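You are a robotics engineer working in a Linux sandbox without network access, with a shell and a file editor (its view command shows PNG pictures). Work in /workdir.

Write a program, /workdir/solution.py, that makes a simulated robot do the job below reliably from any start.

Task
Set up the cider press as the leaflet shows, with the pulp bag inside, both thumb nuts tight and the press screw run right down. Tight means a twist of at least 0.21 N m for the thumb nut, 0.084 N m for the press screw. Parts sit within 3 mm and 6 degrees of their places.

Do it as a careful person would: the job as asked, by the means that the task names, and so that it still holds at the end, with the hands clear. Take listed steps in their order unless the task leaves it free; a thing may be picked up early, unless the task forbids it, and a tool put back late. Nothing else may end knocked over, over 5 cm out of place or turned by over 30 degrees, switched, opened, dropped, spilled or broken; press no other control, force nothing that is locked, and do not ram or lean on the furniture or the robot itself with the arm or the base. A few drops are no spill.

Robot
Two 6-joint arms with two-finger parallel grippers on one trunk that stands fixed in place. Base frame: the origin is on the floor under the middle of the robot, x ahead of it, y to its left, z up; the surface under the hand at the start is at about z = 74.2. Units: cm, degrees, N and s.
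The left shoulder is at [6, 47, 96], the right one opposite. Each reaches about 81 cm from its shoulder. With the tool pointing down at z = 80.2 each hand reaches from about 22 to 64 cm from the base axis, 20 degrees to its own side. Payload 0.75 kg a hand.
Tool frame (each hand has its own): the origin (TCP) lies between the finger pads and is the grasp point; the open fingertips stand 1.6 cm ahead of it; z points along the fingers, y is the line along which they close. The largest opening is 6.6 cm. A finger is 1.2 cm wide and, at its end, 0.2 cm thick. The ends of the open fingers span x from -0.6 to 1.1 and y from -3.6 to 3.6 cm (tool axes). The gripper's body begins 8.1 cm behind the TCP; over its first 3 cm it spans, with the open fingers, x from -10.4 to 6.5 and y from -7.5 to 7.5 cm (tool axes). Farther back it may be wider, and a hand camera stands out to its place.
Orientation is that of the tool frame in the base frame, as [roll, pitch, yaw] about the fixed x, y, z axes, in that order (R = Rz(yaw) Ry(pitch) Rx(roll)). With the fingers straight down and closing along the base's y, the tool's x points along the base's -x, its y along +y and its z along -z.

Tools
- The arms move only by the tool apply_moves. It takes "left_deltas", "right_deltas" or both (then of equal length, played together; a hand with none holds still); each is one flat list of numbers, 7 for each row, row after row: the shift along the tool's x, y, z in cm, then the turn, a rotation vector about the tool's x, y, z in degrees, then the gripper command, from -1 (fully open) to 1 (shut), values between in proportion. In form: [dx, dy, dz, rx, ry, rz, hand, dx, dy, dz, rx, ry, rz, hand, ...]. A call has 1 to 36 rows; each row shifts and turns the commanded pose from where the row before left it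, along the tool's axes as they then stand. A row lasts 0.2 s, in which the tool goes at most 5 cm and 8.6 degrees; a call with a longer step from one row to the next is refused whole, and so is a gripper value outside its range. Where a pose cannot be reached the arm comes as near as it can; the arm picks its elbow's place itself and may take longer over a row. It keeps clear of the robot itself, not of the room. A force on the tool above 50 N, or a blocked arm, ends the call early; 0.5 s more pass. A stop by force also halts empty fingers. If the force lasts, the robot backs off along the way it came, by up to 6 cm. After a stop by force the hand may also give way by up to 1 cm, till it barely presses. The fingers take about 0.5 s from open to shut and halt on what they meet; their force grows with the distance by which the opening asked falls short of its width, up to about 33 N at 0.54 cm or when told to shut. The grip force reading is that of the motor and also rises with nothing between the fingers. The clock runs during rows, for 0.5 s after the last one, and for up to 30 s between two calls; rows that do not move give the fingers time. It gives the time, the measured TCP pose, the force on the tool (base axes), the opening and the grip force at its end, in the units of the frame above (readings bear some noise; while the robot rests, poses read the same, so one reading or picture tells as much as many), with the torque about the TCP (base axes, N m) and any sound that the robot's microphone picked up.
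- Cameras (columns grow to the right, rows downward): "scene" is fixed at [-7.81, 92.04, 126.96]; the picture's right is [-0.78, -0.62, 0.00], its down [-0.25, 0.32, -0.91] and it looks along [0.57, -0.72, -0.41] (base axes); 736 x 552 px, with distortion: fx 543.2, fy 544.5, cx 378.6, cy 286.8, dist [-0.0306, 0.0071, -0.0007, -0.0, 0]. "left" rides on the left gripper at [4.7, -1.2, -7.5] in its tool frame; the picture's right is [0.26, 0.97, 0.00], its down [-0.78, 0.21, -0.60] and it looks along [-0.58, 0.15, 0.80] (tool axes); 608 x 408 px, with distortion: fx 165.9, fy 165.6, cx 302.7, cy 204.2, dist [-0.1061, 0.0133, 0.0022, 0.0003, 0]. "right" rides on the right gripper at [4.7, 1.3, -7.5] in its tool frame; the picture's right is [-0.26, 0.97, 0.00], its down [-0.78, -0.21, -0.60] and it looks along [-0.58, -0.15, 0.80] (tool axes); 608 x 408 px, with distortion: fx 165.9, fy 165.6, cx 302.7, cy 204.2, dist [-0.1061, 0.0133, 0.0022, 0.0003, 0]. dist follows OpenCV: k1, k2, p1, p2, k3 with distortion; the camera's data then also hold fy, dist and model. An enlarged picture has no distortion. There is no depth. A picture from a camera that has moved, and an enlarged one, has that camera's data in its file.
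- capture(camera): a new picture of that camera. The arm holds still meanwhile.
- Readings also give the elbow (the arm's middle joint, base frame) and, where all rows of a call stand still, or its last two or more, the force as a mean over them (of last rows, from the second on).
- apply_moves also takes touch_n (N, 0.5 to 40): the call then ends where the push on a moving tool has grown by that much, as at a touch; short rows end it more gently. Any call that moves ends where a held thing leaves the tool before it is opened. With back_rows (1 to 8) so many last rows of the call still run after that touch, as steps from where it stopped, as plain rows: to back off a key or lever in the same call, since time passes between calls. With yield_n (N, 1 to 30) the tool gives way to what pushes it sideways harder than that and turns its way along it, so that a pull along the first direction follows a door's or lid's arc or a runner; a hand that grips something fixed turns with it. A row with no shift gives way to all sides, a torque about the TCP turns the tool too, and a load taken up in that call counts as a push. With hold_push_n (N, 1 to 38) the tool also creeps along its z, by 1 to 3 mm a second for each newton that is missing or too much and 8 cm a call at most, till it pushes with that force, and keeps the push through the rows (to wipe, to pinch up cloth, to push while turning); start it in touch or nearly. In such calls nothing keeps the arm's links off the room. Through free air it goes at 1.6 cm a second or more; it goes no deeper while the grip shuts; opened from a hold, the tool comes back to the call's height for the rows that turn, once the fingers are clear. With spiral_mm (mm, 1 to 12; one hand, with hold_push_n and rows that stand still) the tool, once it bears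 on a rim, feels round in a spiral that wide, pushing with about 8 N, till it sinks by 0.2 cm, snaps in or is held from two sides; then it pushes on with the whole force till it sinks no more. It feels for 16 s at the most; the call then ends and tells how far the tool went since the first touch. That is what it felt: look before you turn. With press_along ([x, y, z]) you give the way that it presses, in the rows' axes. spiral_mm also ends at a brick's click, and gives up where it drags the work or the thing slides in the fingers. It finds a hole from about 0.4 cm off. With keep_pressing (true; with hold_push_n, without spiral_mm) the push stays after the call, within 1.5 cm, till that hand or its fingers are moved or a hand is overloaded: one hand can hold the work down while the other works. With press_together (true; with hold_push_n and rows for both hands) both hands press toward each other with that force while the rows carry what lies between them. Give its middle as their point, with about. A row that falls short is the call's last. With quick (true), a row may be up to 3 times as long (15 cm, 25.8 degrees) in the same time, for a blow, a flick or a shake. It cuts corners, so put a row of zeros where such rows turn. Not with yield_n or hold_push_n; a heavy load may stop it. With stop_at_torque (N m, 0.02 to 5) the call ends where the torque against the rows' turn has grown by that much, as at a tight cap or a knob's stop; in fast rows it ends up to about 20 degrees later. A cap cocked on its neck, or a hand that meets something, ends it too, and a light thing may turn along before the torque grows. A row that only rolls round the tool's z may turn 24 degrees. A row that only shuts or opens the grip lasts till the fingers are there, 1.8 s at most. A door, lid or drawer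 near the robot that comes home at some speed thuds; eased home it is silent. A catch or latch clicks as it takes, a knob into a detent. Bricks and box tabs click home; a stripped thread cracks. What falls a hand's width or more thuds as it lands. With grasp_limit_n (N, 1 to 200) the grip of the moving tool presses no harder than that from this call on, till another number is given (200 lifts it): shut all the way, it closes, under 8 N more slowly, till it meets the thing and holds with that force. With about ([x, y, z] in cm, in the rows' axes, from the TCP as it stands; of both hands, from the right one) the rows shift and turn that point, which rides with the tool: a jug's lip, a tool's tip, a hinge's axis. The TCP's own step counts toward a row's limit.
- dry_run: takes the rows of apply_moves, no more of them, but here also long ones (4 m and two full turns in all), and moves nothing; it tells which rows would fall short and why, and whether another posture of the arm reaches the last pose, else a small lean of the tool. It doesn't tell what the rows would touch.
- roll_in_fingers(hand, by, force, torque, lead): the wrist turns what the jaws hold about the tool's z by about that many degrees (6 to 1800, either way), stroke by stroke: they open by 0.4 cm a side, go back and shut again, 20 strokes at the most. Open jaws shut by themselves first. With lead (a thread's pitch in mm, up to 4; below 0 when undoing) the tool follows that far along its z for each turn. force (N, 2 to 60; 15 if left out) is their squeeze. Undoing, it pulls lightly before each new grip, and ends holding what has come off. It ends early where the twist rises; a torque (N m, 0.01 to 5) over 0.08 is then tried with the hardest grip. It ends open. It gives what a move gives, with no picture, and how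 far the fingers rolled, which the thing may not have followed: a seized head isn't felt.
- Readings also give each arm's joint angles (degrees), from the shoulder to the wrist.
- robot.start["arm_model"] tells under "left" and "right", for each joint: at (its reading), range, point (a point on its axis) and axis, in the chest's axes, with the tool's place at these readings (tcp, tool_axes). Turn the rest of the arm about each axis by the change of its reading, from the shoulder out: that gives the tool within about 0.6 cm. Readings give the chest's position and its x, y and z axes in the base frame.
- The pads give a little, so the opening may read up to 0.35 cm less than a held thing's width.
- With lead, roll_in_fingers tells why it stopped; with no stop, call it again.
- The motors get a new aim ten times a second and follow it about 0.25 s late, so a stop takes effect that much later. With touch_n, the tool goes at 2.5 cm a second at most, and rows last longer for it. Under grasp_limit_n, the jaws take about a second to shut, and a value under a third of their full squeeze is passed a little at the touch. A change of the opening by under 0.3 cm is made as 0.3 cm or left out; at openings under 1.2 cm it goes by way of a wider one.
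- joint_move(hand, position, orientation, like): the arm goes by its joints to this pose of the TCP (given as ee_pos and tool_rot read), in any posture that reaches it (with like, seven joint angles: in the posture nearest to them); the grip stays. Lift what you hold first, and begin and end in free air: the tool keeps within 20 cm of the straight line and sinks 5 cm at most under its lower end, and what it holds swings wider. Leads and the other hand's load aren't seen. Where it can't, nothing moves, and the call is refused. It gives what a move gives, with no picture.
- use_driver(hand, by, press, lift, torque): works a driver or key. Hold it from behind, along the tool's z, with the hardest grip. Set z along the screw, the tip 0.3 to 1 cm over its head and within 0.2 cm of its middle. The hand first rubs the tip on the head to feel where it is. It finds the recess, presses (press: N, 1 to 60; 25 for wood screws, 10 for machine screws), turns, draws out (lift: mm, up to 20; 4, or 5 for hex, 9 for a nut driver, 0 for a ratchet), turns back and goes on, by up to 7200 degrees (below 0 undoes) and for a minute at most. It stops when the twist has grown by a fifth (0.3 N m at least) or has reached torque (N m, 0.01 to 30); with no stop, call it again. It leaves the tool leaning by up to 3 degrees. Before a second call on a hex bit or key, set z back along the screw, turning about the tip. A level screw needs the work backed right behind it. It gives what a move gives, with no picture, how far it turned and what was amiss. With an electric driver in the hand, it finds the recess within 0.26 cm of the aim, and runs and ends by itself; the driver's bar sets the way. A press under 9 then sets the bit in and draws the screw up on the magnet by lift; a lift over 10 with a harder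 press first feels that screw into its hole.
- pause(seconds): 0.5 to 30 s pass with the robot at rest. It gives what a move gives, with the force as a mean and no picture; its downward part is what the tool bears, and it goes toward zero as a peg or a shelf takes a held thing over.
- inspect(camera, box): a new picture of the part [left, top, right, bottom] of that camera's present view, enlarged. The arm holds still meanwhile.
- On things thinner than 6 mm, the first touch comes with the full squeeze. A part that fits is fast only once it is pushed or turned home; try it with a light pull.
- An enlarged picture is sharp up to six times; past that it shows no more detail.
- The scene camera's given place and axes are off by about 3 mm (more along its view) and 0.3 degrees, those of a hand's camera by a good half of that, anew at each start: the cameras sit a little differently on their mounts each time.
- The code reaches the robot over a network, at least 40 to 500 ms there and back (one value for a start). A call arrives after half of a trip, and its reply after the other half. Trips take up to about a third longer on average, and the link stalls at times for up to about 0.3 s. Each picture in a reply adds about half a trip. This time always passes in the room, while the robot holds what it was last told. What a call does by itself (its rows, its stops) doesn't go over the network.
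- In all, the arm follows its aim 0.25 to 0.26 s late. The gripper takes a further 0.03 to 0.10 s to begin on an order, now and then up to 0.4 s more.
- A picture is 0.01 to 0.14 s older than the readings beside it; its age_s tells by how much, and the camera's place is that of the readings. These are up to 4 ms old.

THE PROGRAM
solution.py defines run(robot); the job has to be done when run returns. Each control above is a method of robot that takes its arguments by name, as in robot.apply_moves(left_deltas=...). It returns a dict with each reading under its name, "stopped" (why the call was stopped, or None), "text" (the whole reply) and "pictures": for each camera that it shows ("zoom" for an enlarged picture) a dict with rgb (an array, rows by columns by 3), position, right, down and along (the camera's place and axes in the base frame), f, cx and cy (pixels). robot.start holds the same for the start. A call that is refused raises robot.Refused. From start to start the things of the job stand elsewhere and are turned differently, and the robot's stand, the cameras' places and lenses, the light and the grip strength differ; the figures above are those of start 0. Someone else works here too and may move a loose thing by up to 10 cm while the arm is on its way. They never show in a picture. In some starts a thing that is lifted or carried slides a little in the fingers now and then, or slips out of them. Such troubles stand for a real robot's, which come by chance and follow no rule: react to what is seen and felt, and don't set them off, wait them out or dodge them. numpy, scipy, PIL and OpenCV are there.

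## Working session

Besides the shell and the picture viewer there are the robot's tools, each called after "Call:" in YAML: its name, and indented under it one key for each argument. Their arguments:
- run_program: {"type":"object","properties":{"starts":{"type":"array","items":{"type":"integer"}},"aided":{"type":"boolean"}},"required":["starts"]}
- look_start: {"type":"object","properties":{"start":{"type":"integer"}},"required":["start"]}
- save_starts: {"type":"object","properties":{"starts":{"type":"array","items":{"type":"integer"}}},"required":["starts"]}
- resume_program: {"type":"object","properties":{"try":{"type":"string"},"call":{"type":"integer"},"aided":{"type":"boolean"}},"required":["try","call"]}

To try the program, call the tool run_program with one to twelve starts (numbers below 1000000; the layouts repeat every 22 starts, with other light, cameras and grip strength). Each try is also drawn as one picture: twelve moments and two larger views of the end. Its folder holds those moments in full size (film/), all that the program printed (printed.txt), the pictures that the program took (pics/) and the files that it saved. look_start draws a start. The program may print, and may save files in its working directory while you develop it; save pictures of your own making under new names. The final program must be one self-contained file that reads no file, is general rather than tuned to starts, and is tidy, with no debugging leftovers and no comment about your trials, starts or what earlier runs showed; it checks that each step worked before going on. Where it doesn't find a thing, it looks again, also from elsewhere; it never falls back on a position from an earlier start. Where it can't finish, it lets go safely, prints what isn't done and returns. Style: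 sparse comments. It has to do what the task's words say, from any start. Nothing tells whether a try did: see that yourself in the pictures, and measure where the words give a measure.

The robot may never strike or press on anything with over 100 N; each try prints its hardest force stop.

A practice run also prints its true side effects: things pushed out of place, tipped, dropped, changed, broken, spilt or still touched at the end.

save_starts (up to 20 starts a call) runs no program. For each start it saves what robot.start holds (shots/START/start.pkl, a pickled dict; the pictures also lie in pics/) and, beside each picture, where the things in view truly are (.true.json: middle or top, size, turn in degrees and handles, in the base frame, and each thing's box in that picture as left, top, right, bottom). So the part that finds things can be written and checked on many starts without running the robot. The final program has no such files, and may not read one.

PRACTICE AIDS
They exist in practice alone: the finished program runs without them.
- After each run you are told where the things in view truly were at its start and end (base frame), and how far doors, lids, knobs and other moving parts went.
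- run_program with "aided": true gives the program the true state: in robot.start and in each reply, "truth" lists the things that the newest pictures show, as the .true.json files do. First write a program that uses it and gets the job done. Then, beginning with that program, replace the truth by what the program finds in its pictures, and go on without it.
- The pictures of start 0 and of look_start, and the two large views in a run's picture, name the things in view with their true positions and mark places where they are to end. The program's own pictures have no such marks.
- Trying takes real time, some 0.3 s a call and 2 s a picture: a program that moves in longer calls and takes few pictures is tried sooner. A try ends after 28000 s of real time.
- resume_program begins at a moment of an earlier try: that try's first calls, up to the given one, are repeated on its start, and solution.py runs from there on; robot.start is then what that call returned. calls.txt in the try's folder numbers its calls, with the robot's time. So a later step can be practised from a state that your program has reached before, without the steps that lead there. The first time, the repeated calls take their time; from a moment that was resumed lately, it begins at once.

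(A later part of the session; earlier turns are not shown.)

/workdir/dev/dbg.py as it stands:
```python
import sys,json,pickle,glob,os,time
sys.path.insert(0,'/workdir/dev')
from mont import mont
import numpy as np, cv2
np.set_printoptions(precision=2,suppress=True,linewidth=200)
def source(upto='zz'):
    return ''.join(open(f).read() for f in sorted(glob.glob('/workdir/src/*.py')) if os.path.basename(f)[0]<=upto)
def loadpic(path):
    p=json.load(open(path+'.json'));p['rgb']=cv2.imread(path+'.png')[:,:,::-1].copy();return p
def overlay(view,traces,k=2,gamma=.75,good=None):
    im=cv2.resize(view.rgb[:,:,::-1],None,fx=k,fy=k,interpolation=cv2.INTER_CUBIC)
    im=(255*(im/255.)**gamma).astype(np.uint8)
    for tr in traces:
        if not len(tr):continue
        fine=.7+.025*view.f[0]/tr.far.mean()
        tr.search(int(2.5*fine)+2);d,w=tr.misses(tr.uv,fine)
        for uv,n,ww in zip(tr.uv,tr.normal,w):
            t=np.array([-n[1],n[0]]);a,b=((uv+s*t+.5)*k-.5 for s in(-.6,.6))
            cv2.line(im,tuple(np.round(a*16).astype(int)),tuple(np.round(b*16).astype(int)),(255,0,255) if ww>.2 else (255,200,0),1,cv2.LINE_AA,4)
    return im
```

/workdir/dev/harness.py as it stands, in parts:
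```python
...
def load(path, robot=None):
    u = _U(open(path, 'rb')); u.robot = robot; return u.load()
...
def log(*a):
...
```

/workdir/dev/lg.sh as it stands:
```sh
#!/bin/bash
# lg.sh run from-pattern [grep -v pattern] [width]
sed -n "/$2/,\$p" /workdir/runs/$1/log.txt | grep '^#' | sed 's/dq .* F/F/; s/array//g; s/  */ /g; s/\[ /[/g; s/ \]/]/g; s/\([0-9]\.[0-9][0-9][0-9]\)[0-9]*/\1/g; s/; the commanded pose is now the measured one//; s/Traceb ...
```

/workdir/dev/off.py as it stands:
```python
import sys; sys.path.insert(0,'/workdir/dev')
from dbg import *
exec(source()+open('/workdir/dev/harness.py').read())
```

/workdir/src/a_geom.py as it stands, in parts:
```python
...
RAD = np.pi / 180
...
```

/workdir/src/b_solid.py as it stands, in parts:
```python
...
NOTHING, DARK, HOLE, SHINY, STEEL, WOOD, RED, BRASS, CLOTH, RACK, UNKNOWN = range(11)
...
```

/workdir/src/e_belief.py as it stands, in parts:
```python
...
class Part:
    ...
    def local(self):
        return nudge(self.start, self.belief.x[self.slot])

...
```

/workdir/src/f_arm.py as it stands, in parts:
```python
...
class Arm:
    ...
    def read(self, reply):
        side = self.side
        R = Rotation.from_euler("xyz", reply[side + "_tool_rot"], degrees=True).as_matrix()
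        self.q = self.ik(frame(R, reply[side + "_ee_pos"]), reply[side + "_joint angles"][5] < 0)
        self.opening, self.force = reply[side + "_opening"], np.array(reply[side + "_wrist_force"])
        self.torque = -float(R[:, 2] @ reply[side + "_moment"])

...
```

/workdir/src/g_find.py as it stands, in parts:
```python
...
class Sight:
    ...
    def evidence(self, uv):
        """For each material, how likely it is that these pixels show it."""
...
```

```bash
cd /workdir && dev/lg.sh 023_start10 'STAGE plate' 'close_in\| mv ' 250 | head -48; grep -a "beam" runs/023_start10/log.txt | head -5 | cut -c1-200
```

```text
#725 t1441 STAGE plate True cpu 69
#725 t1441 fetch beam left -1.280 False
#727 t1446 ob 190 l f190 beam 1.00 [-0.01 0. 0.01 0.25 -0.08 -0.02] TE[-0.39 -0.27 -0.] tilt 0/0
#730 t1450 ob 191 l f181 beam 1.00 [-0.01 -0. 0.03 -0.02 0.05 0.01] TE[-0.39 -0.27 0.02] tilt 0/0
#736 t1461 grip beam 3.04 3.051
#737 t1463 ! apply_moves stopped in row 7 (left hand): the held thing left the tool
#737 t1463 MISHAP Dropped('the beam slipped from the left hand') mount:2043>fetch:1804>pick:1597>glide:891>_follow:2261>follow:843>call:798 
#741 t1472 ob 192 l f286 base 0.91 [0.01 0.01 0.03 0.03 -0.03 0.14] TE[-0.34 -0.2 -0.13] tilt 0/0
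#747 t1488 guesses [np.float64(0.71), np.float64(0.69), np.float64(0.69), np.float64(0.69), np.float64(0.69), np.float64(0.65), np.float64(0.65), np.float64(0.63)]
#747 t1488 trial beam [41.51 58.55 77.55] [-0.16 -0.23 0.96] [[0.68, 0.13, 0.21, 0.72], [0.49, 0.42, 0.26, 0.49]]
#747 t1488 TE[-0.68 -0.56 3.09] tilt 0/17
#747 t1488 trial beam [41.82 58.96 74.66] [0. -0. 1.] [[0.99, 0.98, 0.97, 0.99], [0.52, 0.55, 0.81, 0.52]]
#747 t1488 TE[-0.38 -0.32 0.21] tilt 0/0
#747 t1488 trial beam [41.79 58.96 74.66] [0. -0. 1.] [[0.99, 0.98, 0.97, 0.99], [0.52, 0.54, 0.8, 0.51]]
#747 t1488 TE[-0.42 -0.32 0.21] tilt 0/0
#747 t1488 trial beam [41.82 58.96 74.66] [0. -0. 1.] [[0.99, 0.98, 0.97, 0.99], [0.52, 0.55, 0.81, 0.52]]
#747 t1488 TE[-0.38 -0.32 0.21] tilt 0/0
#747 t1488 trial beam [41.99 58.03 74.35] [0.05 -1. 0.07] [[0.35, 0.25, 0.34, 0.43], [0.52, 0.48, 0.67, 0.52]]
#747 t1488 TE[-0.22 -1.23 -0.22] tilt 0/86
#747 t1488 trial beam [42.2 59.5 74.4] [0.06 -0.99 -0.12] [[0.71, 0.25, 0.32, 0.71], [0.6, 0.54, 0.74, 0.6]]
#747 t1488 TE[-0. 0.25 -0.19] tilt 0/97
#747 t1488 trial beam [41.92 59.09 74.79] [0.01 -0.1 0.99] [[0.77, 0.73, 0.88, 0.99], [0.58, 0.53, 0.75, 0.51]]
#747 t1488 TE[-0.29 -0.19 0.33] tilt 0/6
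#747 t1488 trial beam [43.51 58.76 75.09] [0.04 0.87 -0.48] [[0.48, 0.3, 0.47, 0.36], [0.64, 0.59, 0.64, 0.68]]
#747 t1488 TE[1.32 -0.36 0.63] tilt 0/119
#747 t1488 trial beam [43.68 58.89 74.96] [0. 1. 0.] [[0.35, 0.3, 0.32, 0.34], [0.7, 0.54, 0.64, 0.7]]
#747 t1488 TE[1.49 -0.26 0.54] tilt 0/90
#747 t1488 trial beam [41.97 58.95 74.64] [0. -0. 1.] [[0.94, 0.98, 0.96, 0.99], [0.54, 0.56, 0.79, 0.55]]
#747 t1488 TE[-0.23 -0.32 0.2] tilt 0/0
#747 t1488 trial beam [42. 58.76 74.48] [0. 0. -1.] [[0.42, 0.92, 0.97, 0.9], [0.49, 0.57, 0.73, 0.54]]
#747 t1488 TE[-0.2 -0.37 -0.08] tilt 0/180
#747 t1488 trial beam [41.86 58.97 74.49] [-0. -0. -1.] [[0.98, 0.99, 0.97, 0.98], [0.56, 0.62, 0.74, 0.56]]
#747 t1488 TE[-0.34 -0.31 -0.07] tilt 0/180
#747 t1488 search beam 1.620 [41.86 58.97 74.49] [-0. -0. -1.]
#747 t1488 fetch beam right -137.503 True
#751 t1505 ob 193 l f249 beam 0.62 [-0.17 -0.07 -0.09 0.26 0.12 -0.11] TE[-0.48 -0.41 -0.12] tilt 0/180
#754 t1509 ob 194 l f237 beam 0.74 [0.02 0.05 -0.05 -0.06 0.03 -0.06] TE[-0.46 -0.37 -0.15] tilt 0/180
#757 t1515 grip beam 3.03 3.053
#762 t1531 ob 195 l f308 beam 0.44 [-0.13 -0.44 0.02 -1.74 -1.06 -2.52] TE[0.13 -0.69 -0.] tilt 2/179
#763 t1531 ob 196 l f226 beam 0.66 [-0.43 -0.49 0.12 -2.69 -0.71 -2.51] TE[-0.17 -0.78 0.09] tilt 2/179
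#763 t1531 ob 197 l f226 beam 0.36 [0. 0. 0. 0. 0. 0.] TE[0.36 -0.27 1.1] tilt 2/173
#763 t1531 ob 198 l f226 beam 0.42 [0.03 0.24 0.35 1.02 0.73 0.45] TE[0. 0.06 -0.77] tilt 2/170
#763 t1531 ob 199 l f226 beam 0.26 [0. 0. 0. 0. 0. 0.] TE[0.31 -0.29 2.23] tilt 2/165
#763 t1531 ob 200 l f226 beam 0.52 [0.39 -1.05 0.49 1.06 1.76 -5.13] TE[-0.06 -1.15 -1.68] tilt 2/161
#763 t1531 ob 201 l f226 beam 0.25 [0. 0. 0. 0. 0. 0.] TE[0.1 -0.29 3.35] tilt 2/157
#763 t1531 ob 202 l f226 beam 0.40 [0.2 0.14 0.2 -5.5 -5.23 2.03] TE[-0.7 -0.04 -3.] tilt 2/160
#763 t1531 ob 203 l f226 beam 0.10 [0. 0. 0. 0. 0. 0.] TE[-0.26 -0.29 4.42] tilt 2/149
#763 t1531 ob 204 l f226 beam 0.35 [0. 0. 0. 0. 0. 0.] TE[-1.67 -0.02 -4.06] tilt 2/147
#51 t104 candidate beam 1.4552879333496094
#53 t109   ob 38 l f330 beam 0.93 [ 0.11  0.53  0.26  0.13 -0.25 -3.36] TE[-0.18 -0.09 -0.11] tilt 0/0
#53 t109 confirm beam [27.12 18.21 73.42] 0.9312169312169312 0.5848303437232971
#114 t238 tow -126 23 [39.83 16.09 73.41] 90 [('left', 'beam', array([41.99, 58.92])), ('left', 'plate', array([54.  , 31.95]))]
#116 t244   ob 69 l f187 beam 0.97 [ 0.02  0.07 -0.07  0.03  0.05 -0.14] TE[-0.24 -0.03 -0.03] tilt 0/0
```

```bash
cd /workdir && dev/lg.sh 023_start10 '^#1064 ' '  ob ' 170 | head -42; for s in 0 1 4 6 8 10 33; do echo "== $s"; grep -a "lower nut\|  *rim \|probe\|tight at\|lower screw" runs/023_start$s/log.txt | sed 's/^#[0-9]* t[0-9]* //; s/\([0-9]\.[0-9][0-9]\)[0-9]*/\1/g; s/\[.*//' | tr '\n' '|' | cut -c1-900; echo; done
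```

```text
#1064 t2118 ob 330 l f772 nut 0.91 [0. -0. -0.01 -0.05 -0.09 -0.2] TE[-0.25 -0.31 0.03] tilt 1/0 base 0.00 [0. 0.03 0.02 0.01 0.01 0.03] TE[-0.19 -0.23 -0.11] tilt 0/0 be
#1065 t2121 mv l 2 [41.74 27.15 96.04] err [0.09 0.03 0.02] F [1. 0. -2.] 
#1066 t2122 mv l 3 [41.74 27.14 95.22] err [0.09 0.02 -0.2] F [0. 0. 1.] 
#1066 t2122 close_in [-0.09 -0.03 0.19] [-0.19 -0.23 0.01]
#1067 t2124 mv l 2 [41.56 27.01 95.71] err [-0.09 -0.11 0.29] F [3. -1. -1.] 
#1067 t2124 close_in [0.07 0.11 -0.29] [0.16 0.35 0.41]
#1068 t2126 mv l 2 [41.55 27.04 95.31] err [-0.1 -0.08 -0.11] F [1. -1. 1.] 
#1068 t2126 close_in [0.1 0.08 0.1] [0.11 -0.15 -0.09]
#1069 t2127 mv l 2 [41.66 27.24 95.25] err [0.02 0.12 -0.17] F [-2. 1. -1.] 
#1069 t2127 close_in [-0.02 -0.12 0.17] [0.03 -0.2 -0.09]
#1070 t2129 mv l 2 [41.53 27.16 95.4] err [-0.12 0.04 -0.02] F [1. 0. -2.] 
#1070 t2129 close_in [0.12 -0.05 0.02] [-0.16 -0.09 0.41]
#1071 t2130 mv l 2 [41.62 27.02 95.41] err [-0.03 -0.1 -0.01] F [-3. 2. -2.] 
#1071 t2130 close_in [0.03 0.1 0.01] [0.01 0.02 -0.09]
#1072 t2132 mv l 6 [41.67 27.12 94.67] err [0.03 -0. 0.55] F [-3. 1. 15.] 
#1072 t2132 lower nut 0 0.248 0.6 [-0.03 0. -0. 0.15 0.35 -0.09] [-3.3 1. 14.6]
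#1073 t2134 mv l 4 [41.7 27.14 96.29] err [0.06 0.02 0.17] F [0. -0. -2.] 
#1074 t2136 mv l 3 [40.95 26.77 96.06] err [0.07 0.11 0.04] F [3. -2. -1.] 
#1075 t2138 mv l 3 [40.76 26.65 95.31] err [-0.12 -0. -0.11] F [0. 0. 2.] 
#1075 t2138 close_in [0.11 -0.02 0.11] [-0.47 0.2 -0.19]
#1076 t2140 mv l 5 [40.97 26.43 94.91] err [0.09 -0.23 0.79] F [-1. -1. 16.] 
#1076 t2140 rim 0.489 [-1.3 -0.6 15.5]
#1077 t2142 mv l 4 [40.95 26.7 96.19] err [0.08 0.05 0.07] F [-0. 0. -3.] 
#1078 t2142 ob 331 l f734 nut 0.87 [-0.16 0.19 0.16 7.34 4.94 -0.21] TE[-0.28 -0.25 -0.16] tilt 10/9 base 0.91 [0. 0.03 0.03 -0.01 -0.03 -0.02] TE[-0.19 -0.2 -0.1] tilt 0
#1079 t2145 mv l 6 [41.64 27.19 96.58] err [0. -0.02 -0.03] F [2. -0. -1.] 
#1080 t2147 mv l 3 [41.71 27.45 95.91] err [0.07 0.24 -0.11] F [0. 0. 0.] 
#1080 t2147 close_in [-0.07 -0.25 0.11] [-0.18 -0.18 -0.53]
#1081 t2147 ob 332 l f783 nut 0.86 [0.02 0.01 0.06 1.1 -0.01 -0.42] TE[-0.31 -0.33 -0.14] tilt 2/1 base 0.92 [0.04 -0.05 0.02 -0.06 -0.01 0.08] TE[-0.18 -0.22 -0.1] tilt 
#1082 t2149 mv l 2 [41.67 27.22 95.98] err [0.04 0. 0.13] F [3. -2. 1.] 
#1083 t2151 mv l 3 [41.65 27.34 95.08] err [0.02 0.13 -0.17] F [1. 1. 1.] 
#1083 t2151 close_in [-0.02 -0.12 0.17] [0.27 -0.08 -0.11]
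#1084 t2152 mv l 2 [41.6 27.22 95.08] err [-0.03 -0. -0.17] F [-2. 0. -2.] 
#1084 t2152 close_in [0.03 -0.01 0.17] [-0.4 -0.15 0.24]
#1085 t2154 mv l 5 [41.63 27.21 94.4] err [-0. -0.01 0.44] F [-4. 2. 15.] 
#1085 t2154 lower nut 1 0.143 0.6 [0. 0.01 -0. 0.4 -0.1 -0.1] [-4.4 2.4 14.8]
#1085 t2154 seated nut 0.143 [0. 0.01 -0. 0.4 -0.1 -0.1] [-4.4 2.4 14.8]
#1086 t2161 ! apply_moves stopped in row 22 (left hand): the torque grew by the amount asked
#1086 t2161 stroke nut 0 True 77.295 0.021 2.99 [3. -1.5 4.] [41.43 27.32 93.66]
#1088 t2164 probe 1.940 77.355 0.305
#1089 t2165 probe 2.308 77.587 0.335
#1090 t2166 probe 2.230 78.265 0.353
#1093 t2171 mv l 5 [41.4 27.37 96.03] err [-0.09 0.04 -0.05] F [0. 1. -2.] 
== 0
lower nut 0 0.07 0 |lower nut 0 0.01 0 |rim 1.82|lower nut 0 0.65 0.6 |rim 0.84 |lower nut 1 0.14 0.6 |probe 2.31 -85.39 -0.00|probe 4.21 -85.29 0.19|probe 5.36 -84.45 0.42|probe 5.44 -83.93 0.43|tight at 0.21|lower nut 0 0.02 0.6 |probe 2.34 -74.26 -0.05|probe 4.30 -74.23 0.19|probe 4.92 -72.85 0.33|probe 4.97 -72.30 0.34|tight at -0.03|lower screw 0 0.03 0.6 |probe 2.11 27.19 0.14|probe 2.01 27.89 0.15|probe 2.01 28.49 0.12|probe 1.91 29.20 0.14|probe 1.80 29.90 0.14|probe 1.94 30.36 0.14|probe 1.90 31.00 0.13|probe 1.90 31.61 0.14|probe 2.00 32.10 0.12|probe 2.10 32.61 0.13|probe 2.23 33.07 0.14|probe 1.79 34.11 0.12|probe 1.73 34.78 0.10|probe 2.42 34.98 0.17|probe 3.02 34.98 0.30|tight at 0.20|

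== 1
lower nut 0 0.03 0 |lower nut 0 0.01 0 |rim 1.58|lower nut 0 0.34 0.6 |rim 0.87 |lower nut 1 0.33 0.6 |probe 2.20 113.05 0.05|probe 4.10 113.15 0.33|probe 4.18 113.66 0.32|probe 4.48 113.97 0.42|probe 4.79 114.25 0.39|tight at 0.05|lower nut 0 0.15 0.6 |rim 0.61 |lower nut 1 0.13 0.6 |probe 2.33 94.80 -0.07|probe 3.78 95.35 0.26|probe 4.68 95.57 0.29|probe 4.51 96.46 0.29|probe 4.73 96.88 0.32|probe 4.91 97.31 0.37|probe 4.51 98.31 0.34|tight at -0.12|lower screw 0 0.03 0.6 |probe 1.56 77.43 0.04|probe 1.50 79.43 0.06|probe 1.44 81.12 0.08|probe 1.32 82.51 0.09|probe 1.52 83.44 0.08|probe 1.45 84.83 0.09|probe 1.33 86.06 0.08|probe 1.47 87.24 0.05|probe 3.16 87.33 0.31|probe 3.74 87.35 0.42|tight at 0.11|

== 4
lower nut 0 0.09 0 |lower nut 0 0.02 0 |rim 1.82|lower nut 0 0.37 0.6 |rim 0.89 |lower nut 1 0.30 0.6 |probe 1.99 85.49 0.11|probe 3.51 85.97 0.32|probe 3.77 86.31 0.26|probe 3.95 87.37 0.32|probe 3.89 88.03 0.36|probe 4.05 88.47 0.37|tight at 0.07|lower nut 0 0.36 0.6 |rim 0.74 |lower nut 1 0.37 0.6 |probe 2.39 74.72 -0.09|probe 4.20 74.92 0.16|probe 5.13 75.98 0.35|probe 5.43 76.29 0.37|tight at 0.11|lower screw 0 0.15 0.6 |rim 0.77 |lower screw 1 0.10 0.6 |probe 2.19 101.55 0.06|probe 2.11 103.14 0.16|probe 2.08 103.78 0.16|tight at 0.14|

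== 6
lower nut 0 0.25 0 |lower nut 0 0.20 0 |rim 1.62|lower nut 0 0.13 0.6 |probe 2.31 -32.11 0.00|probe 4.00 -31.80 0.29|probe 3.84 -31.04 0.25|probe 4.23 -30.25 0.30|probe 4.32 -29.74 0.31|probe 4.54 -29.36 0.32|probe 4.60 -28.82 0.41|probe 4.90 -28.52 0.41|tight at 0.09|lower nut 0 0.01 0.6 |probe 2.45 -28.89 0.00|probe 4.35 -28.78 0.34|probe 4.64 -28.48 0.26|probe 4.76 -27.60 0.34|probe 4.50 -26.75 0.34|tight at -0.11|lower screw 0 -0.11 0.6 |probe 1.89 -18.05 0.13|probe 2.07 -17.63 0.15|probe 2.46 -17.42 0.15|probe 2.21 -16.56 0.13|probe 2.50 -16.26 0.13|probe 2.23 -15.39 0.15|probe 2.53 -15.08 0.14|probe 2.19 -14.15 0.19|probe 2.49 -13.84 0.15|probe 2.23 -12.99 0.19|probe 2.42 -12.58 0.19|tight at 0.10|

== 8
lower nut 0 0.08 0 |lower nut 0 0.07 0 |rim 1.87|lower nut 0 0.00 0 |lower nut 0 0.26 0.6 |rim 0.81 |lower nut 1 0.26 0.6 |probe 2.10 -87.22 0.10|probe 3.59 -86.71 0.25|probe 3.82 -85.79 0.29|probe 4.22 -85.58 0.30|probe 4.31 -85.08 0.41|probe 4.61 -84.78 0.42|tight at 0.04|lower nut 0 0.23 0.6 |rim 0.79 |lower nut 1 0.14 0.6 |probe 2.10 -109.33 -0.07|probe 4.08 -109.31 0.22|probe 5.44 -109.01 0.38|probe 5.25 -108.22 0.43|tight at -0.14|

== 10
lower nut 0 0.03 0 |lower nut 0 0.05 0 |rim 1.9|lower nut 0 0.04 0 |lower nut 0 0.44 0.6 |rim 0.82 |lower nut 1 0.40 0.6 |probe 2.09 27.43 0.07|probe 2.81 28.72 0.21|probe 3.50 29.80 0.30|probe 3.69 30.22 0.33|probe 3.75 30.76 0.34|tight at 0.07|lower nut 0 0.24 0.6 |rim 0.48 |lower nut 1 0.14 0.6 |probe 1.94 77.35 0.30|probe 2.30 77.58 0.33|probe 2.23 78.26 0.35|tight at 0.62|lower screw 0 0.31 0.6 |rim 0.32 |lower screw 1 -0.07 0.6 |

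== 33
lower nut 0 0.08 0 |lower nut 0 0.01 0 |rim 1.68|lower nut 0 0.31 0.6 |rim 0.86 |lower nut 1 0.28 0.6 |probe 1.20 155.79 0.12|probe 1.60 157.39 0.18|probe 1.70 159.29 0.22|probe 1.86 160.90 0.28|probe 2.39 161.30 0.31|probe 2.50 161.79 0.31|probe 2.40 162.49 0.30|probe 2.40 163.09 0.38|probe 2.50 163.59 0.34|tight at 0.13|lower nut 0 0.26 0.6 |rim 0.43 |lower nut 1 -0.01 0.6 |probe 2.11 16.78 0.01|probe 3.50 17.39 0.25|probe 3.80 18.31 0.30|probe 3.59 19.12 0.29|probe 3.98 19.32 0.26|probe 4.06 20.14 0.35|probe 4.15 20.64 0.37|tight at -0.10|lower screw 0 0.47 0.6 |rim 0.46 |lower screw 1 0.42 0.6 |lower screw 2 0.39 0.6 |lower screw 3 0.18 0.6 |probe 1.80 143.72 0.10|probe 1.39 145.12 0.15|probe 1.55 145.56 0.11|probe 1.54 146.26 0.08|probe 1.63 147.51 0.13|probe 1.53 148.21 0.12|probe 1.38 149.01 0.14|probe 1.28 149.71 0.11|probe 1.41 150.41 0.11|probe 2.04 150.61 0.19|probe 2.64 150.6
```

```bash
cd /workdir && cat tmp/raw.py; ls runs/023_start10/ | head -30; tail -20 runs/023_start10/printed.txt | cut -c1-400
```

```text
import sys; sys.path.insert(0,'/workdir/dev')
from off import *
import glob
ims=[]
for a in sys.argv[2:]:
    run,k=a.split(':'); f=glob.glob('runs/%s/ob/*_%03d.pkl'%(run,int(k)))[0]
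    b,arm,view,parts,_,_=load(f); im=cv2.resize(view.pic['rgb'][...,::-1],(760,510),interpolation=cv2.INTER_CUBIC); cv2.putText(im,a,(4,18),0,.6,(0,0,255),2); ims.append(im)
c=int(sys.argv[1])
while len(ims)%c: ims.append(ims[0]*0)
cv2.imwrite('tmp/a.png',np.vstack([np.hstack(ims[i:i+c]) for i in range(0,len(ims),c)]))
calls.txt
cp_0034_cal.pkl
cp_0071_kit.pkl
cp_0210_tow.pkl
cp_0249_s0.pkl
cp_0288_s1.pkl
cp_0332_s2.pkl
cp_0369_s3.pkl
cp_0407_s4.pkl
cp_0455_s5.pkl
cp_0499_s6.pkl
cp_0537_s7.pkl
cp_0580_s8.pkl
cp_0621_s9.pkl
cp_0673_hoop.pkl
cp_0699_bag.pkl
cp_0725_plate.pkl
cp_0924_beam.pkl
cp_1050_nut0.pkl
cp_1094_nut1.pkl
cp_1523_fail.pkl
film
film.png
gs_0747_beam.pkl
gs_1474_screw.pkl
gs_1519_screw.pkl
log.txt
mh_0737.pkl
mh_1418.pkl
mh_1437.pkl
the beam slipped from the left hand.
the screw does not come tight.
the screw is not where it was.
the screw is not to be found.
the screw is not to be found.
FAILED screw
```

```bash
cd /workdir && export OMP_NUM_THREADS=1 OPENBLAS_NUM_THREADS=1; python3 tmp/raw.py 2 023_start10:332 023_start10:333 023_start10:338 023_start10:345; grep -a -A22 "^#1086 " runs/023_start10/replies.txt | cut -c1-200 | head -30; grep -a "check_seat beam" runs/023_start*/log.txt
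```

```text
#1086 apply_moves real 2791 cpu 110 rss 303 {'left_deltas': 26, 'stop_at_torque': 0.12, 'grasp_limit_n': 16}
time: 2160.8
left_ee_pos: [41.72, 27.54, 93.66]
left_tool_rot: [174.1, 7.6, 79.5]
left_wrist_force: [3.0, -1.5, 4.0]
left_moment: [0.04, 0.1, 0.01]
left_opening: 2.99
left_grasp_force: 11.4
left_joint angles: [25.8, 8.3, 0.0, 104.1, 6.6, 60.0, -77.3]
left_elbow: [15.19, 42.5, 124.81]
right_ee_pos: [25.62, -34.63, 107.87]
right_tool_rot: [178.2, 0.3, 178.7]
right_wrist_force: [-0.1, 0.9, -0.3]
right_moment: [0.01, 0.06, -0.01]
right_opening: 5.24
right_grasp_force: 0.1
right_joint angles: [31.0, -24.7, 0.0, 110.7, 1.4, 92.9, 32.4]
right_elbow: [-0.11, -50.7, 125.71]
left joints allow a turn about the tool's z of: [90.0, -250.0]
chest position: [0.0, -0.02, 96.0]
chest axes: [[1.0, 0.0, -0.0001], [0.0, 1.0, 0.0001], [0.0001, -0.0001, 1.0]]
stopped in row 22 (left hand): the torque grew by the amount asked; the commanded pose is now the measured one
#1087 apply_moves real 2797 cpu 110 rss 303 {'left_deltas': 1, 'grasp_limit_n': 200}
runs/023_start0/log.txt:#809 t1302 check_seat beam 0 0.9545454545454546 0.7389910817146301 [0.1  0.08 0.34]
runs/023_start1/log.txt:#782 t1359 check_seat beam 0 0.9829059829059829 0.6975398659706116 [0.1  0.11 0.25]
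runs/023_start10/log.txt:#922 t1813 check_seat beam 0 0.4833878712208324 0.6614190340042114 [0.07 0.07 0.37]
runs/023_start10/log.txt:#924 t1818 check_seat beam 1 0.7146127037576557 0.7291132211685181 [0.15 0.03 0.92]
runs/023_start33/log.txt:#744 t1241 check_seat beam 0 0.9829059829059829 0.7016568183898926 [0.12 0.06 0.22]
runs/023_start4/log.txt:#889 t1386 check_seat beam 0 0.9565217391304348 0.6780847311019897 [0.08 0.07 0.1 ]
runs/023_start6/log.txt:#661 t1246 check_seat beam 0 0.9743589743589743 0.6245758533477783 [0.04 0.   0.18]
runs/023_start8/log.txt:#697 t1263 check_seat beam 0 0.9655172413793104 0.5500149130821228 [0.12 0.01 0.28]
```

View /workdir/tmp/a.png

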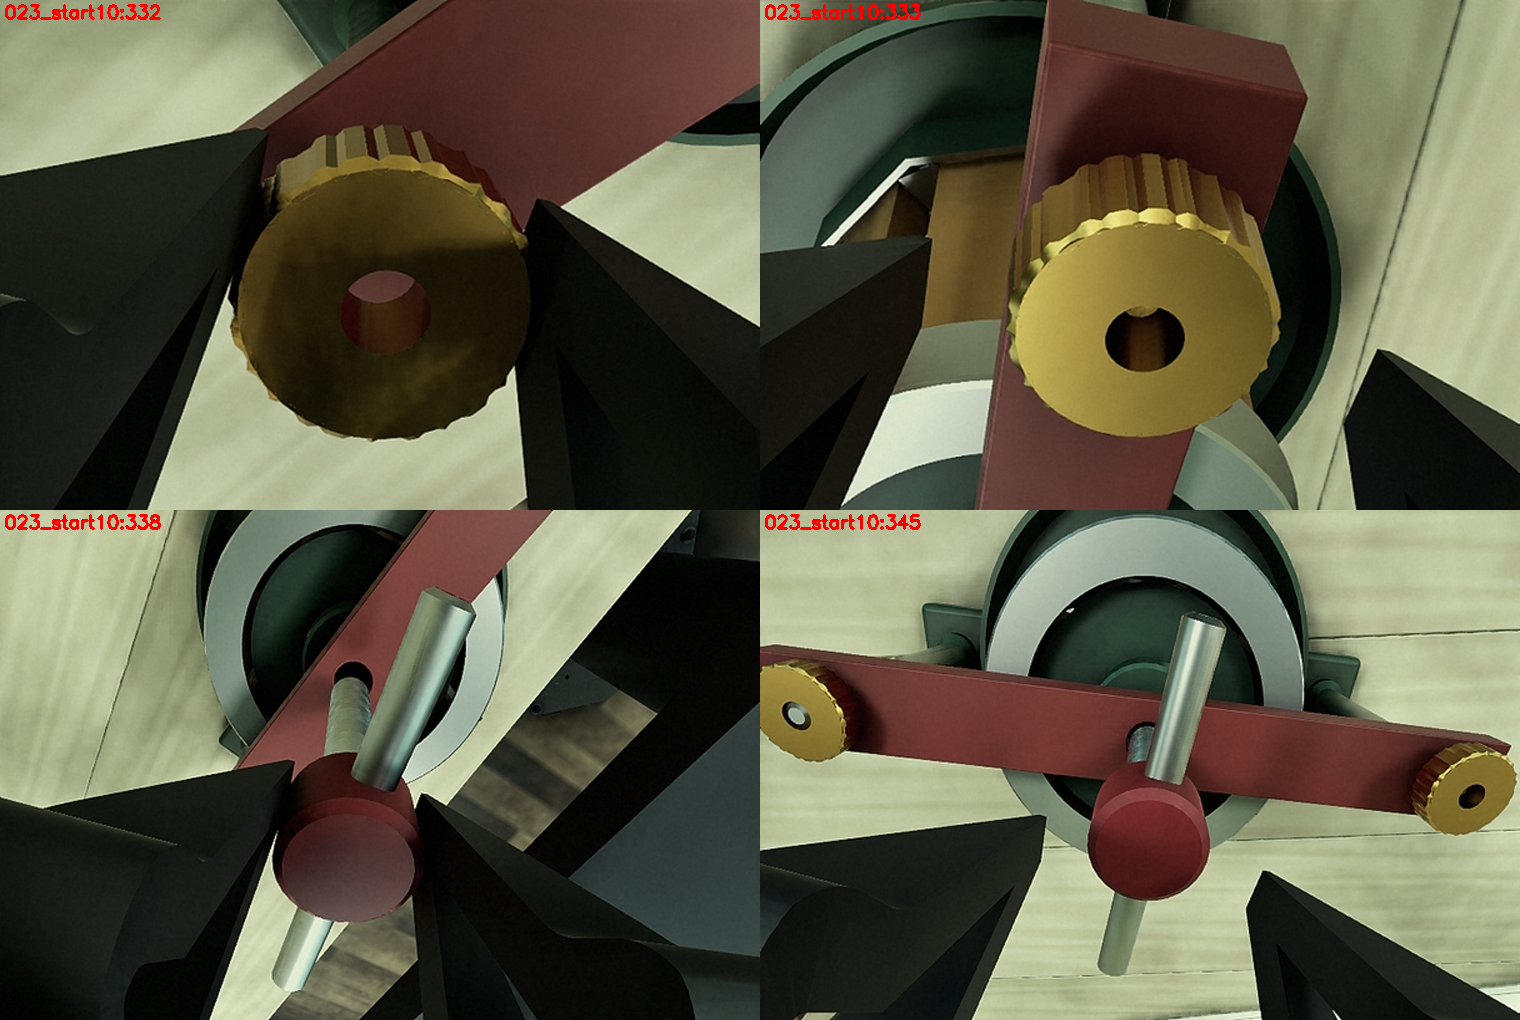

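```bash
cd /workdir && export OMP_NUM_THREADS=1 OPENBLAS_NUM_THREADS=1; cat > tmp/q1.py <<'E'
import sys; sys.path.insert(0,'/workdir/dev')
from off import *
import glob,re
for d in sorted(glob.glob('runs/02[0-3]_start*')):
    L=open(d+'/log.txt',errors='ignore').read().split('\n'); last=None; out=[]
    for l in L:
        m=re.match(r'#(\d+) t\d+\s+ob (\d+) l f\d+ (nut|screw)',l)
        if m: last=m
        m=re.match(r'#\d+ t\d+ stroke (\w+) 0 ',l)
        if m and last:
            try: b,arm,view,parts,_,_=load('%s/ob/%04d_%03d.pkl'%(d,int(last[1]),int(last[2])))
            except Exception as e: continue
            p=parts[0]
            if p.parent is arm:
                z=p.local()[:3,2]; z=z*np.sign(z[2]); out.append('%s %.1f %.1f'%(p.name,z[0]/RAD,z[1]/RAD))
    if out: print(d[5:],' | '.join(out))
E
python3 tmp/q1.py; dev/lg.sh 023_start8 'STAGE nut1' 'close_in\| mv ' 200 | head -60
```

```text
020_start3 screw -0.8 0.3
021_start0 nut 1.1 1.2 | nut 0.0 -0.5 | screw -0.0 -0.1
021_start11 nut -3.5 -0.1 | nut -1.5 2.2 | screw -2.8 -0.2
021_start3 nut -0.4 -0.1 | nut -3.3 -0.1 | screw -0.1 0.2
021_start5 nut -1.5 -0.7 | nut 1.4 1.2 | screw -0.3 -1.3
021_start9 nut 0.6 1.9 | nut 0.4 0.4
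022_start1 nut 0.8 -0.2 | nut 2.0 0.4 | screw -0.2 -0.2
022_start2 nut -1.3 -0.5 | nut 1.6 -0.2 | screw 0.3 -2.6
022_start5 nut 0.5 0.0
022_start9 nut 0.9 1.3 | nut 0.5 -0.3 | screw 0.9 0.1
023_start0 nut -0.1 0.1 | nut -0.3 -0.1 | screw 0.2 -0.1
023_start1 nut 0.8 1.3 | nut -4.8 0.1 | screw -0.0 -1.1
023_start10 nut -1.5 -0.4 | nut -8.8 0.5 | screw -1.7 -0.2
023_start33 nut 0.0 0.1 | nut -7.3 2.1 | screw -7.4 0.8
023_start4 nut -1.6 0.6 | nut -6.2 -0.3 | screw -0.2 -0.7
023_start6 nut 0.6 0.4 | nut 0.4 0.9 | screw -0.3 -0.5
023_start8 nut 0.9 0.3 | nut 0.6 1.2
#982 t1826 STAGE nut1 True cpu 89
#982 t1826 fetch screw right -4.472 False
#985 t1837 ob 230 r f443 screw 0.74 [0.12 0.12 0.18 -0.16 0.14 0.05]
#988 t1841 ob 231 r f489 screw 0.71 [-0.02 0.03 0.01 -0.22 0.21 0.01]
#991 t1846 grip screw 1.34 1.281
#995 t1859 ! apply_moves heard: thud | stopped in row 12 (right hand): the held thing left the tool
#995 t1859 MISHAP Dropped('the screw slipped from the right hand') run_down:2091>fetch:1789>hand_over:1723>travel:1246>_follow:2261>follow:831>_follow:2261>follow:843>call:798 
#1002 t1875 ob 232 l f303 base 0.89 [-0.15 -0.02 -0.05 0.04 0.02 -0.06] TE[-0.73 -0.31 0.32] tilt 0/0
#1010 t1891 trial screw [34.29 0.94 103.22] [-0.06 -0.51 0.86] [[0.25, 0.0, 0.0, 0.0, 0.25], [0.23, 0.0, 0.0, 0.0, 0.23]]
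#1010 t1891 
#1010 t1891 trial screw [26.71 -15.64 75.66] [0.18 0.98 0.11] [[0.24, 0.27, 0.47, 0.3, 0.22], [0.38, 0.05, 0.04, 0.21, 0.28]]
#1010 t1891 
#1010 t1891 trial screw [26.67 2.98 75.41] [0. 1. 0.09] [[0.15, 0.34, 0.19, 0.0, 0.15], [0.06, 0.1, 0.12, 0.01, 0.06]]
#1010 t1891 
#1010 t1891 trial screw [25.03 -9.26 75.41] [0. 1. 0.09] [[0.2, 0.2, 0.31, 0.28, 0.2], [0.13, 0.08, 0.28, 0.16, 0.13]]
#1010 t1891 
#1010 t1891 trial screw [28.98 -11.95 75.41] [0. 1. 0.09] [[0.2, 0.1, 0.24, 0.28, 0.2], [0.09, 0.1, 0.12, 0.26, 0.09]]
#1010 t1891 
#1010 t1891 search screw 0 [34.29 0.94 103.22] [-0.06 -0.51 0.86]
#1028 t1926 candidate screw 0.852
#1030 t1931 ob 233 r f370 screw 0.23 [0. 0. 0. 0. 0. 0.]
#1030 t1931 ob 234 r f370 screw 0.16 [0. 0. 0. 0. 0. 0.]
#1030 t1931 ob 235 r f370 screw 0.14 [0. 0. 0. 0. 0. 0.]
#1030 t1931 ob 236 r f370 screw 0.15 [0. 0. 0. 0. 0. 0.]
#1030 t1931 ob 237 r f370 screw 0.19 [0. 0. 0. 0. 0. 0.]
#1030 t1931 confirm screw [30.07 -31.93 75.66] 0.39 0.032
#1030 t1931 candidate screw 0.810
#1032 t1934 ob 238 r f385 screw 0.22 [0. 0. 0. 0. 0. 0.]
#1032 t1934 ob 239 r f385 screw 0.36 [0. 0. 0. 0. 0. 0.]
#1032 t1934 ob 240 r f385 screw 0.21 [0. 0. 0. 0. 0. 0.]
#1032 t1934 ob 241 r f385 screw 0.25 [0. 0. 0. 0. 0. 0.]
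#1032 t1934 ob 242 r f385 screw 0.18 [0. 0. 0. 0. 0. 0.]
#1032 t1934 confirm screw [29.07 -25.26 75.66] 0.39 0.037
#1032 t1934 candidate screw 0.758
#1034 t1937 ob 243 r f430 screw 0.15 [0. 0. 0. 0. 0. 0.]
#1034 t1937 ob 244 r f430 screw 0.16 [0. 0. 0. 0. 0. 0.]
#1034 t1937 ob 245 r f430 screw 0.17 [0. 0. 0. 0. 0. 0.]
#1034 t1937 ob 246 r f430 screw 0.20 [0. 0. 0. 0. 0. 0.]
#1034 t1937 ob 247 r f430 screw 0.20 [0. 0. 0. 0. 0. 0.]
#1034 t1937 confirm screw [28.4 -21.26 75.66] 0.39 0.070
#1034 t1937 candidate screw 0.720
#1037 t1944 ob 248 l f544 screw 0.27 [0. 0. 0. 0. 0. 0.]
#1037 t1944 ob 249 l f544 screw 0.24 [0. 0. 0. 0. 0. 0.]
#1037 t1944 ob 250 l f544 screw 0.18 [0. 0. 0. 0. 0. 0.]
#1037 t1944 ob 251 l f544 screw 0.33 [0. 0. 0. 0. 0. 0.]
#1037 t1944 ob 252 l f544 screw 0.14 [0. 0. 0. 0. 0. 0.]
#1037 t1944 confirm screw [70.74 23.74 75.66] 0.39 0.465
#1037 t1944 candidate screw 0.706
#1040 t1952 ob 253 r f466 screw 0.16 [0. 0. 0. 0. 0. 0.]
#1040 t1952 ob 254 r f466 screw 0.11 [0. 0. 0. 0. 0. 0.]
#1040 t1952 ob 255 r f466 screw 0.14 [0. 0. 0. 0. 0. 0.]
#1040 t1952 ob 256 r f466 screw 0.07 [0. 0. 0. 0. 0. 0.]
#1040 t1952 ob 257 r f466 screw 0.11 [0. 0. 0. 0. 0. 0.]
#1040 t1952 confirm screw [27.74 -7.6 75.66] 0.39 0.114
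#1040 t1952 guesses [np.float64(-0.06), np.float64(-0.07), np.float64(-0.07), np.float64(-0.08), np.float64(-0.2), np.float64(-0.2)]
#1044 t1964 trial screw [90.58 -30.1 75.41] [0. 1. 0.09] [[0.26, 0.28, 0.26], [0.25, 0.25, 0.25]]
#1044 t1964 
#1044 t1964 trial screw [90.91 -29.72 75.41] [0. 1. 0.09] [[0.22, 0.29, 0.22], [0.26, 0.26, 0.26]]
#1044 t1964 
#1044 t1964 search screw 0 [28.05 -11.3 75.41] [0. 1. 0.09]
```

```bash
cd /workdir && export OMP_NUM_THREADS=1 OPENBLAS_NUM_THREADS=1; ls runs/023_start8/film runs/023_start8/tr_* ; cat > tmp/q2.py <<'E'
import sys; sys.path.insert(0,'/workdir/dev')
from off import *
J,arm,part,T,sights,truth=load(sys.argv[1])
ims=[cv2.resize(s.view.pic['rgb'][...,::-1],(760,510),interpolation=cv2.INTER_CUBIC) for s in sights]
while len(ims)<4: ims.append(ims[0]*0)
cv2.imwrite('tmp/a.png',np.vstack([np.hstack(ims[:2]),np.hstack(ims[2:4])]))
print([(t['name'],t['centre']) for t in truth if 'screw' in t['name']])
E
python3 tmp/q2.py runs/023_start8/tr_1010_screw.pkl; dev/lg.sh 023_start8 '^#991 ' 'close_in' 200 | head -8
```

```text
runs/023_start8/tr_0710_nut.pkl
runs/023_start8/tr_1010_screw.pkl
runs/023_start8/tr_1044_screw.pkl
runs/023_start8/tr_1052_screw.pkl
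runs/023_start8/tr_1062_screw.pkl
runs/023_start8/tr_1099_screw.pkl
runs/023_start8/tr_1107_screw.pkl
runs/023_start8/tr_1115_screw.pkl
runs/023_start8/tr_1144_screw.pkl
runs/023_start8/tr_1152_screw.pkl

runs/023_start8/film:
00_0s.png
01_55s.png
02_124s.png
03_203s.png
04_313s.png
05_483s.png
06_734s.png
07_903s.png
08_1115s.png
09_1379s.png
10_1784s.png
11_2196s.png
[]
#991 t1846 grip screw 1.34 1.281
#992 t1849 mv r 9 [65.98 -23.83 82.77] err [-0.19 0.01 -0.68] F [3. 2. -1.] 
#993 t1854 mv r 17 [60.44 -10.85 96.35] err [-0.05 -0.09 -0.21] F [3. 2. -3.] 
#995 t1859 ! apply_moves heard: thud | stopped in row 12 (right hand): the held thing left the tool
#995 t1859 MISHAP Dropped('the screw slipped from the right hand') run_down:2091>fetch:1789>hand_over:1723>travel:1246>_follow:2261>follow:831>_follow:2261>follow:843>call:798 
#997 t1864 mv l 15 [25.99 34.71 108.17] err [-0.01 -0.29 -0.17] F [2. -1. 1.] 
#998 t1866 mv r 9 [43.75 -12.86 99.] err [-0.17 -0.09 -0.37] F [0. 1. -2.] 
#1000 t1871 mv r 12 [25.64 -35.09 108.18] err [-0.36 -0.08 -0.08] F [1. 0. -1.] 
```

View /workdir/tmp/a.png

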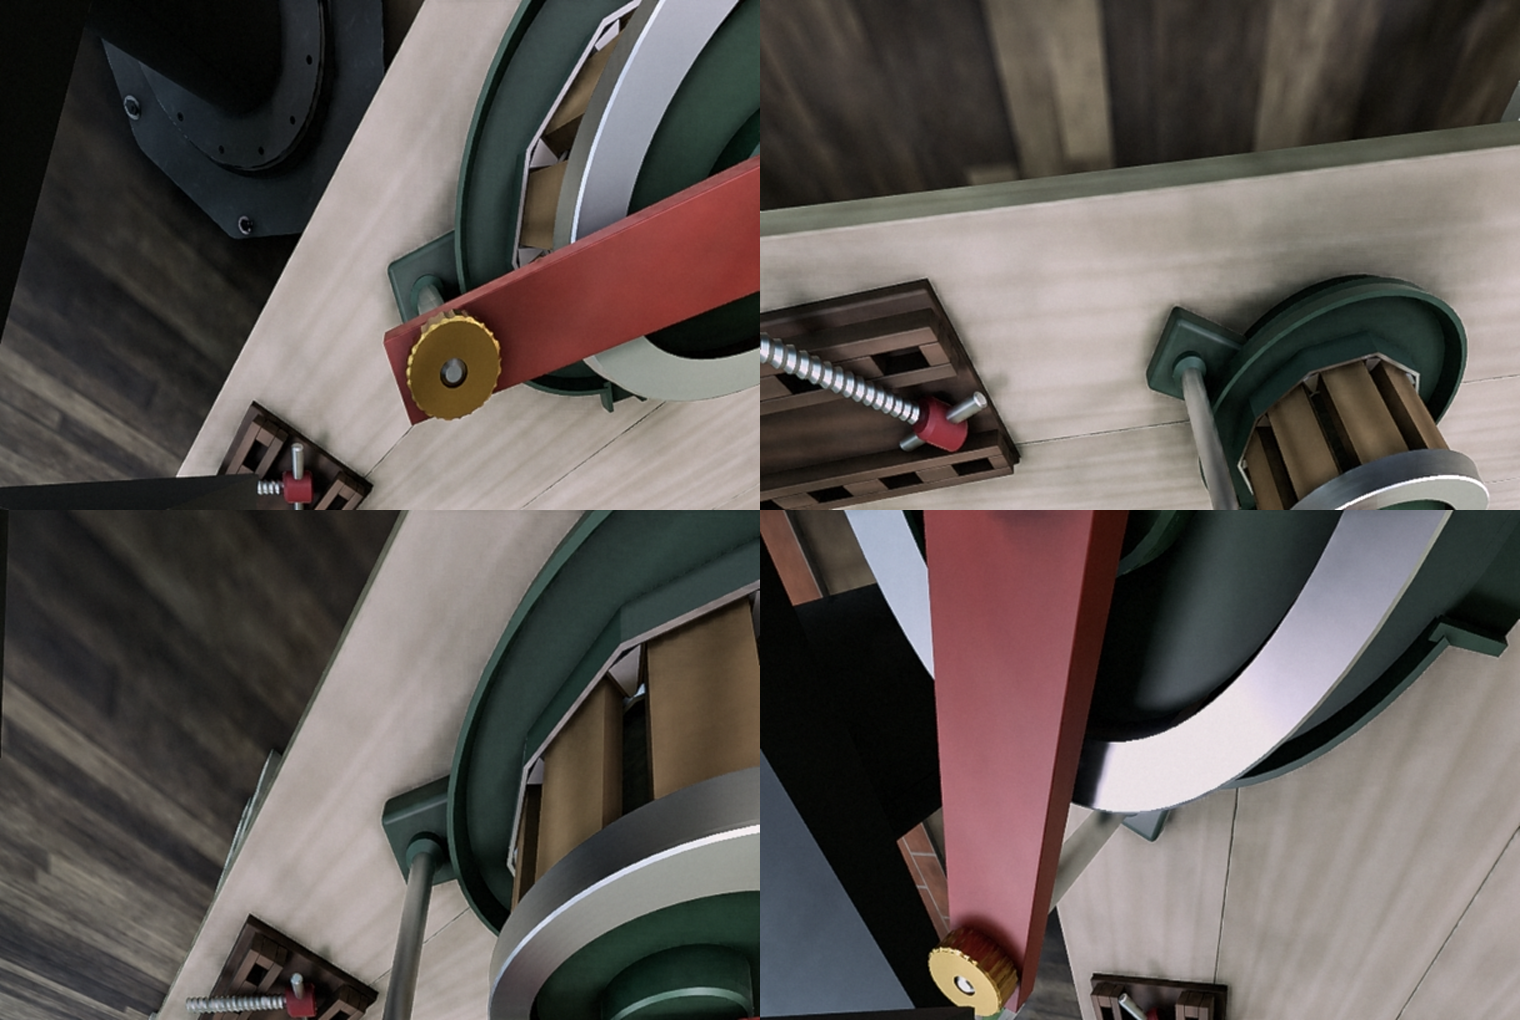

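```bash
cd /workdir && export OMP_NUM_THREADS=1 OPENBLAS_NUM_THREADS=1; ls runs/*/tr_*screw* | tr '\n' ' '; cat src/c_view.py | sed -n 1,75p; cat > tmp/q3.py <<'E'
import sys; sys.path.insert(0,'/workdir/dev')
from off import *
rows=[]
for f,ks in ((sys.argv[1],(1,2)),(sys.argv[2],(0,1))):
  J,arm,part,T,sights,truth=load(f)
  for k in ks:
    s=sights[k]; v=s.view
    uv=np.mgrid[0:v.size[1],0:v.size[0]][::-1].transpose(1,2,0)
    e=s.evidence(uv)
    im=np.uint8(255*np.stack([e[STEEL],e[UNKNOWN],e[RED]],-1))
    rows.append(np.hstack([cv2.resize(x,(570,382)) for x in (v.pic['rgb'][...,::-1],im)]))
cv2.imwrite('tmp/a.png',np.vstack(rows))
E
python3 tmp/q3.py runs/023_start8/tr_1010_screw.pkl $(ls runs/023_start10/tr_*screw* | head -1)
```

```text
runs/021_start9/tr_1150_screw.pkl runs/023_start10/tr_1448_screw.pkl runs/023_start10/tr_1479_screw.pkl runs/023_start10/tr_1486_screw.pkl runs/023_start10/tr_1523_screw.pkl runs/023_start8/tr_1010_screw.pkl runs/023_start8/tr_1044_screw.pkl runs/023_start8/tr_1052_screw.pkl runs/023_start8/tr_1062_screw.pkl runs/023_start8/tr_1099_screw.pkl runs/023_start8/tr_1107_screw.pkl runs/023_start8/tr_1115_screw.pkl runs/023_start8/tr_1144_screw.pkl runs/023_start8/tr_1152_screw.pkl 

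# ---------------------------------------------------------------- pictures

class View:
    """One picture; T is the camera's pose (right, down, along)."""

    def __init__(self, picture):
        self.rgb = picture["rgb"]
        self.f = np.array([picture["f"], picture.get("fy", picture["f"])], float)
        self.c = np.array([picture["cx"], picture["cy"]], float)
        self.dist = np.array(picture.get("dist", [0] * 5), float)
        self.T = frame(upright(np.c_[picture["right"], picture["down"], picture["along"]]), picture["position"])
        self.size = np.array(self.rgb.shape[1::-1])
        smooth = cv2.GaussianBlur(self.rgb.astype(np.float32), (0, 0), 0.7)
        self.gx, self.gy = cv2.Sobel(smooth, -1, 1, 0, scale=0.125), cv2.Sobel(smooth, -1, 0, 1, scale=0.125)
        self.maps = {}

    def project(self, P):
        Q = (np.asarray(P, float) - self.T[:3, 3]) @ self.T[:3, :3]
        z = np.maximum(Q[..., 2], 0.05)
        x, y = Q[..., 0] / z, Q[..., 1] / z
        r2 = np.minimum(x * x + y * y, 30)
        k1, k2, p1, p2, _ = self.dist
        k = 1 + r2 * (k1 + r2 * k2)
        return np.stack([x * k + 2 * p1 * x * y + p2 * (r2 + 2 * x * x),
                         y * k + p1 * (r2 + 2 * y * y) + 2 * p2 * x * y], -1) * self.f + self.c

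    def slopes(self, P):
        uv = self.project(P)
        return uv, np.stack([(self.project(P + 1e-4 * e) - uv) * 1e4 for e in np.eye(3)], -1)

    def rays(self, uv):
        K = np.array([[self.f[0], 0, self.c[0]], [0, self.f[1], self.c[1]], [0, 0, 1]])
        xy = cv2.undistortPointsIter(np.asarray(uv, float).reshape(-1, 1, 2), K, self.dist, None, None, (3, 30, 1e-6))
        D = np.c_[xy[:, 0], np.ones(len(xy))] @ self.T[:3, :3].T
        return D / np.linalg.norm(D, axis=1)[:, None]

    def on_level(self, uv, z):
        D = self.rays(uv)
        return self.T[:3, 3] + D * ((z - self.T[2, 3]) / np.minimum(D[:, 2], -1e-3))[:, None]

    def inside(self, uv, margin=3):
        return np.all((uv > margin) & (uv < self.size - 1 - margin), -1)

    @staticmethod
    def sample(image, uv):
        grid = np.asarray(uv, np.float32)
        out = cv2.remap(image, grid.reshape(len(grid), -1, 2), None, cv2.INTER_LINEAR, borderMode=cv2.BORDER_CONSTANT)
        return out.reshape(grid.shape[:-1] + image.shape[2:])

    @staticmethod
    def response(gx, gy, nx, ny, sign):
        across, along = gx * nx + gy * ny, gy * nx - gx * ny
        mean = np.full(3, 1 / 3, np.float32)
        size = np.sqrt(across ** 2 @ mean) - 0.8 * np.sqrt(along ** 2 @ mean)
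        return np.where(sign * (across @ mean) >= 0, np.maximum(size, 0), 0)

    def edge_map(self, direction, sign, slack, mask=1):
        """How well an edge with its normal in one of 16 directions is matched near each pixel."""
        if sign < 0:
            direction, sign = direction + 8, 1
        key = (direction % (16 if sign else 8), sign, slack)
        if key not in self.maps:
            n = bearing(22.5 * key[0]).astype(np.float32)
            r = self.response(self.gx, self.gy, n[0], n[1], sign)
            r = cv2.dilate(mask * r / (r + 5), cv2.getStructuringElement(cv2.MORPH_ELLIPSE, (2 * slack + 1,) * 2))
            self.maps[key] = cv2.GaussianBlur(r, (0, 0), 0.4 + 0.5 * slack)
        return self.maps[key]


class Trace:
    """Points on the visible edges of placed[index], as the view should show them."""

    def __init__(self, view, placed, index, spacing=4.0):
```

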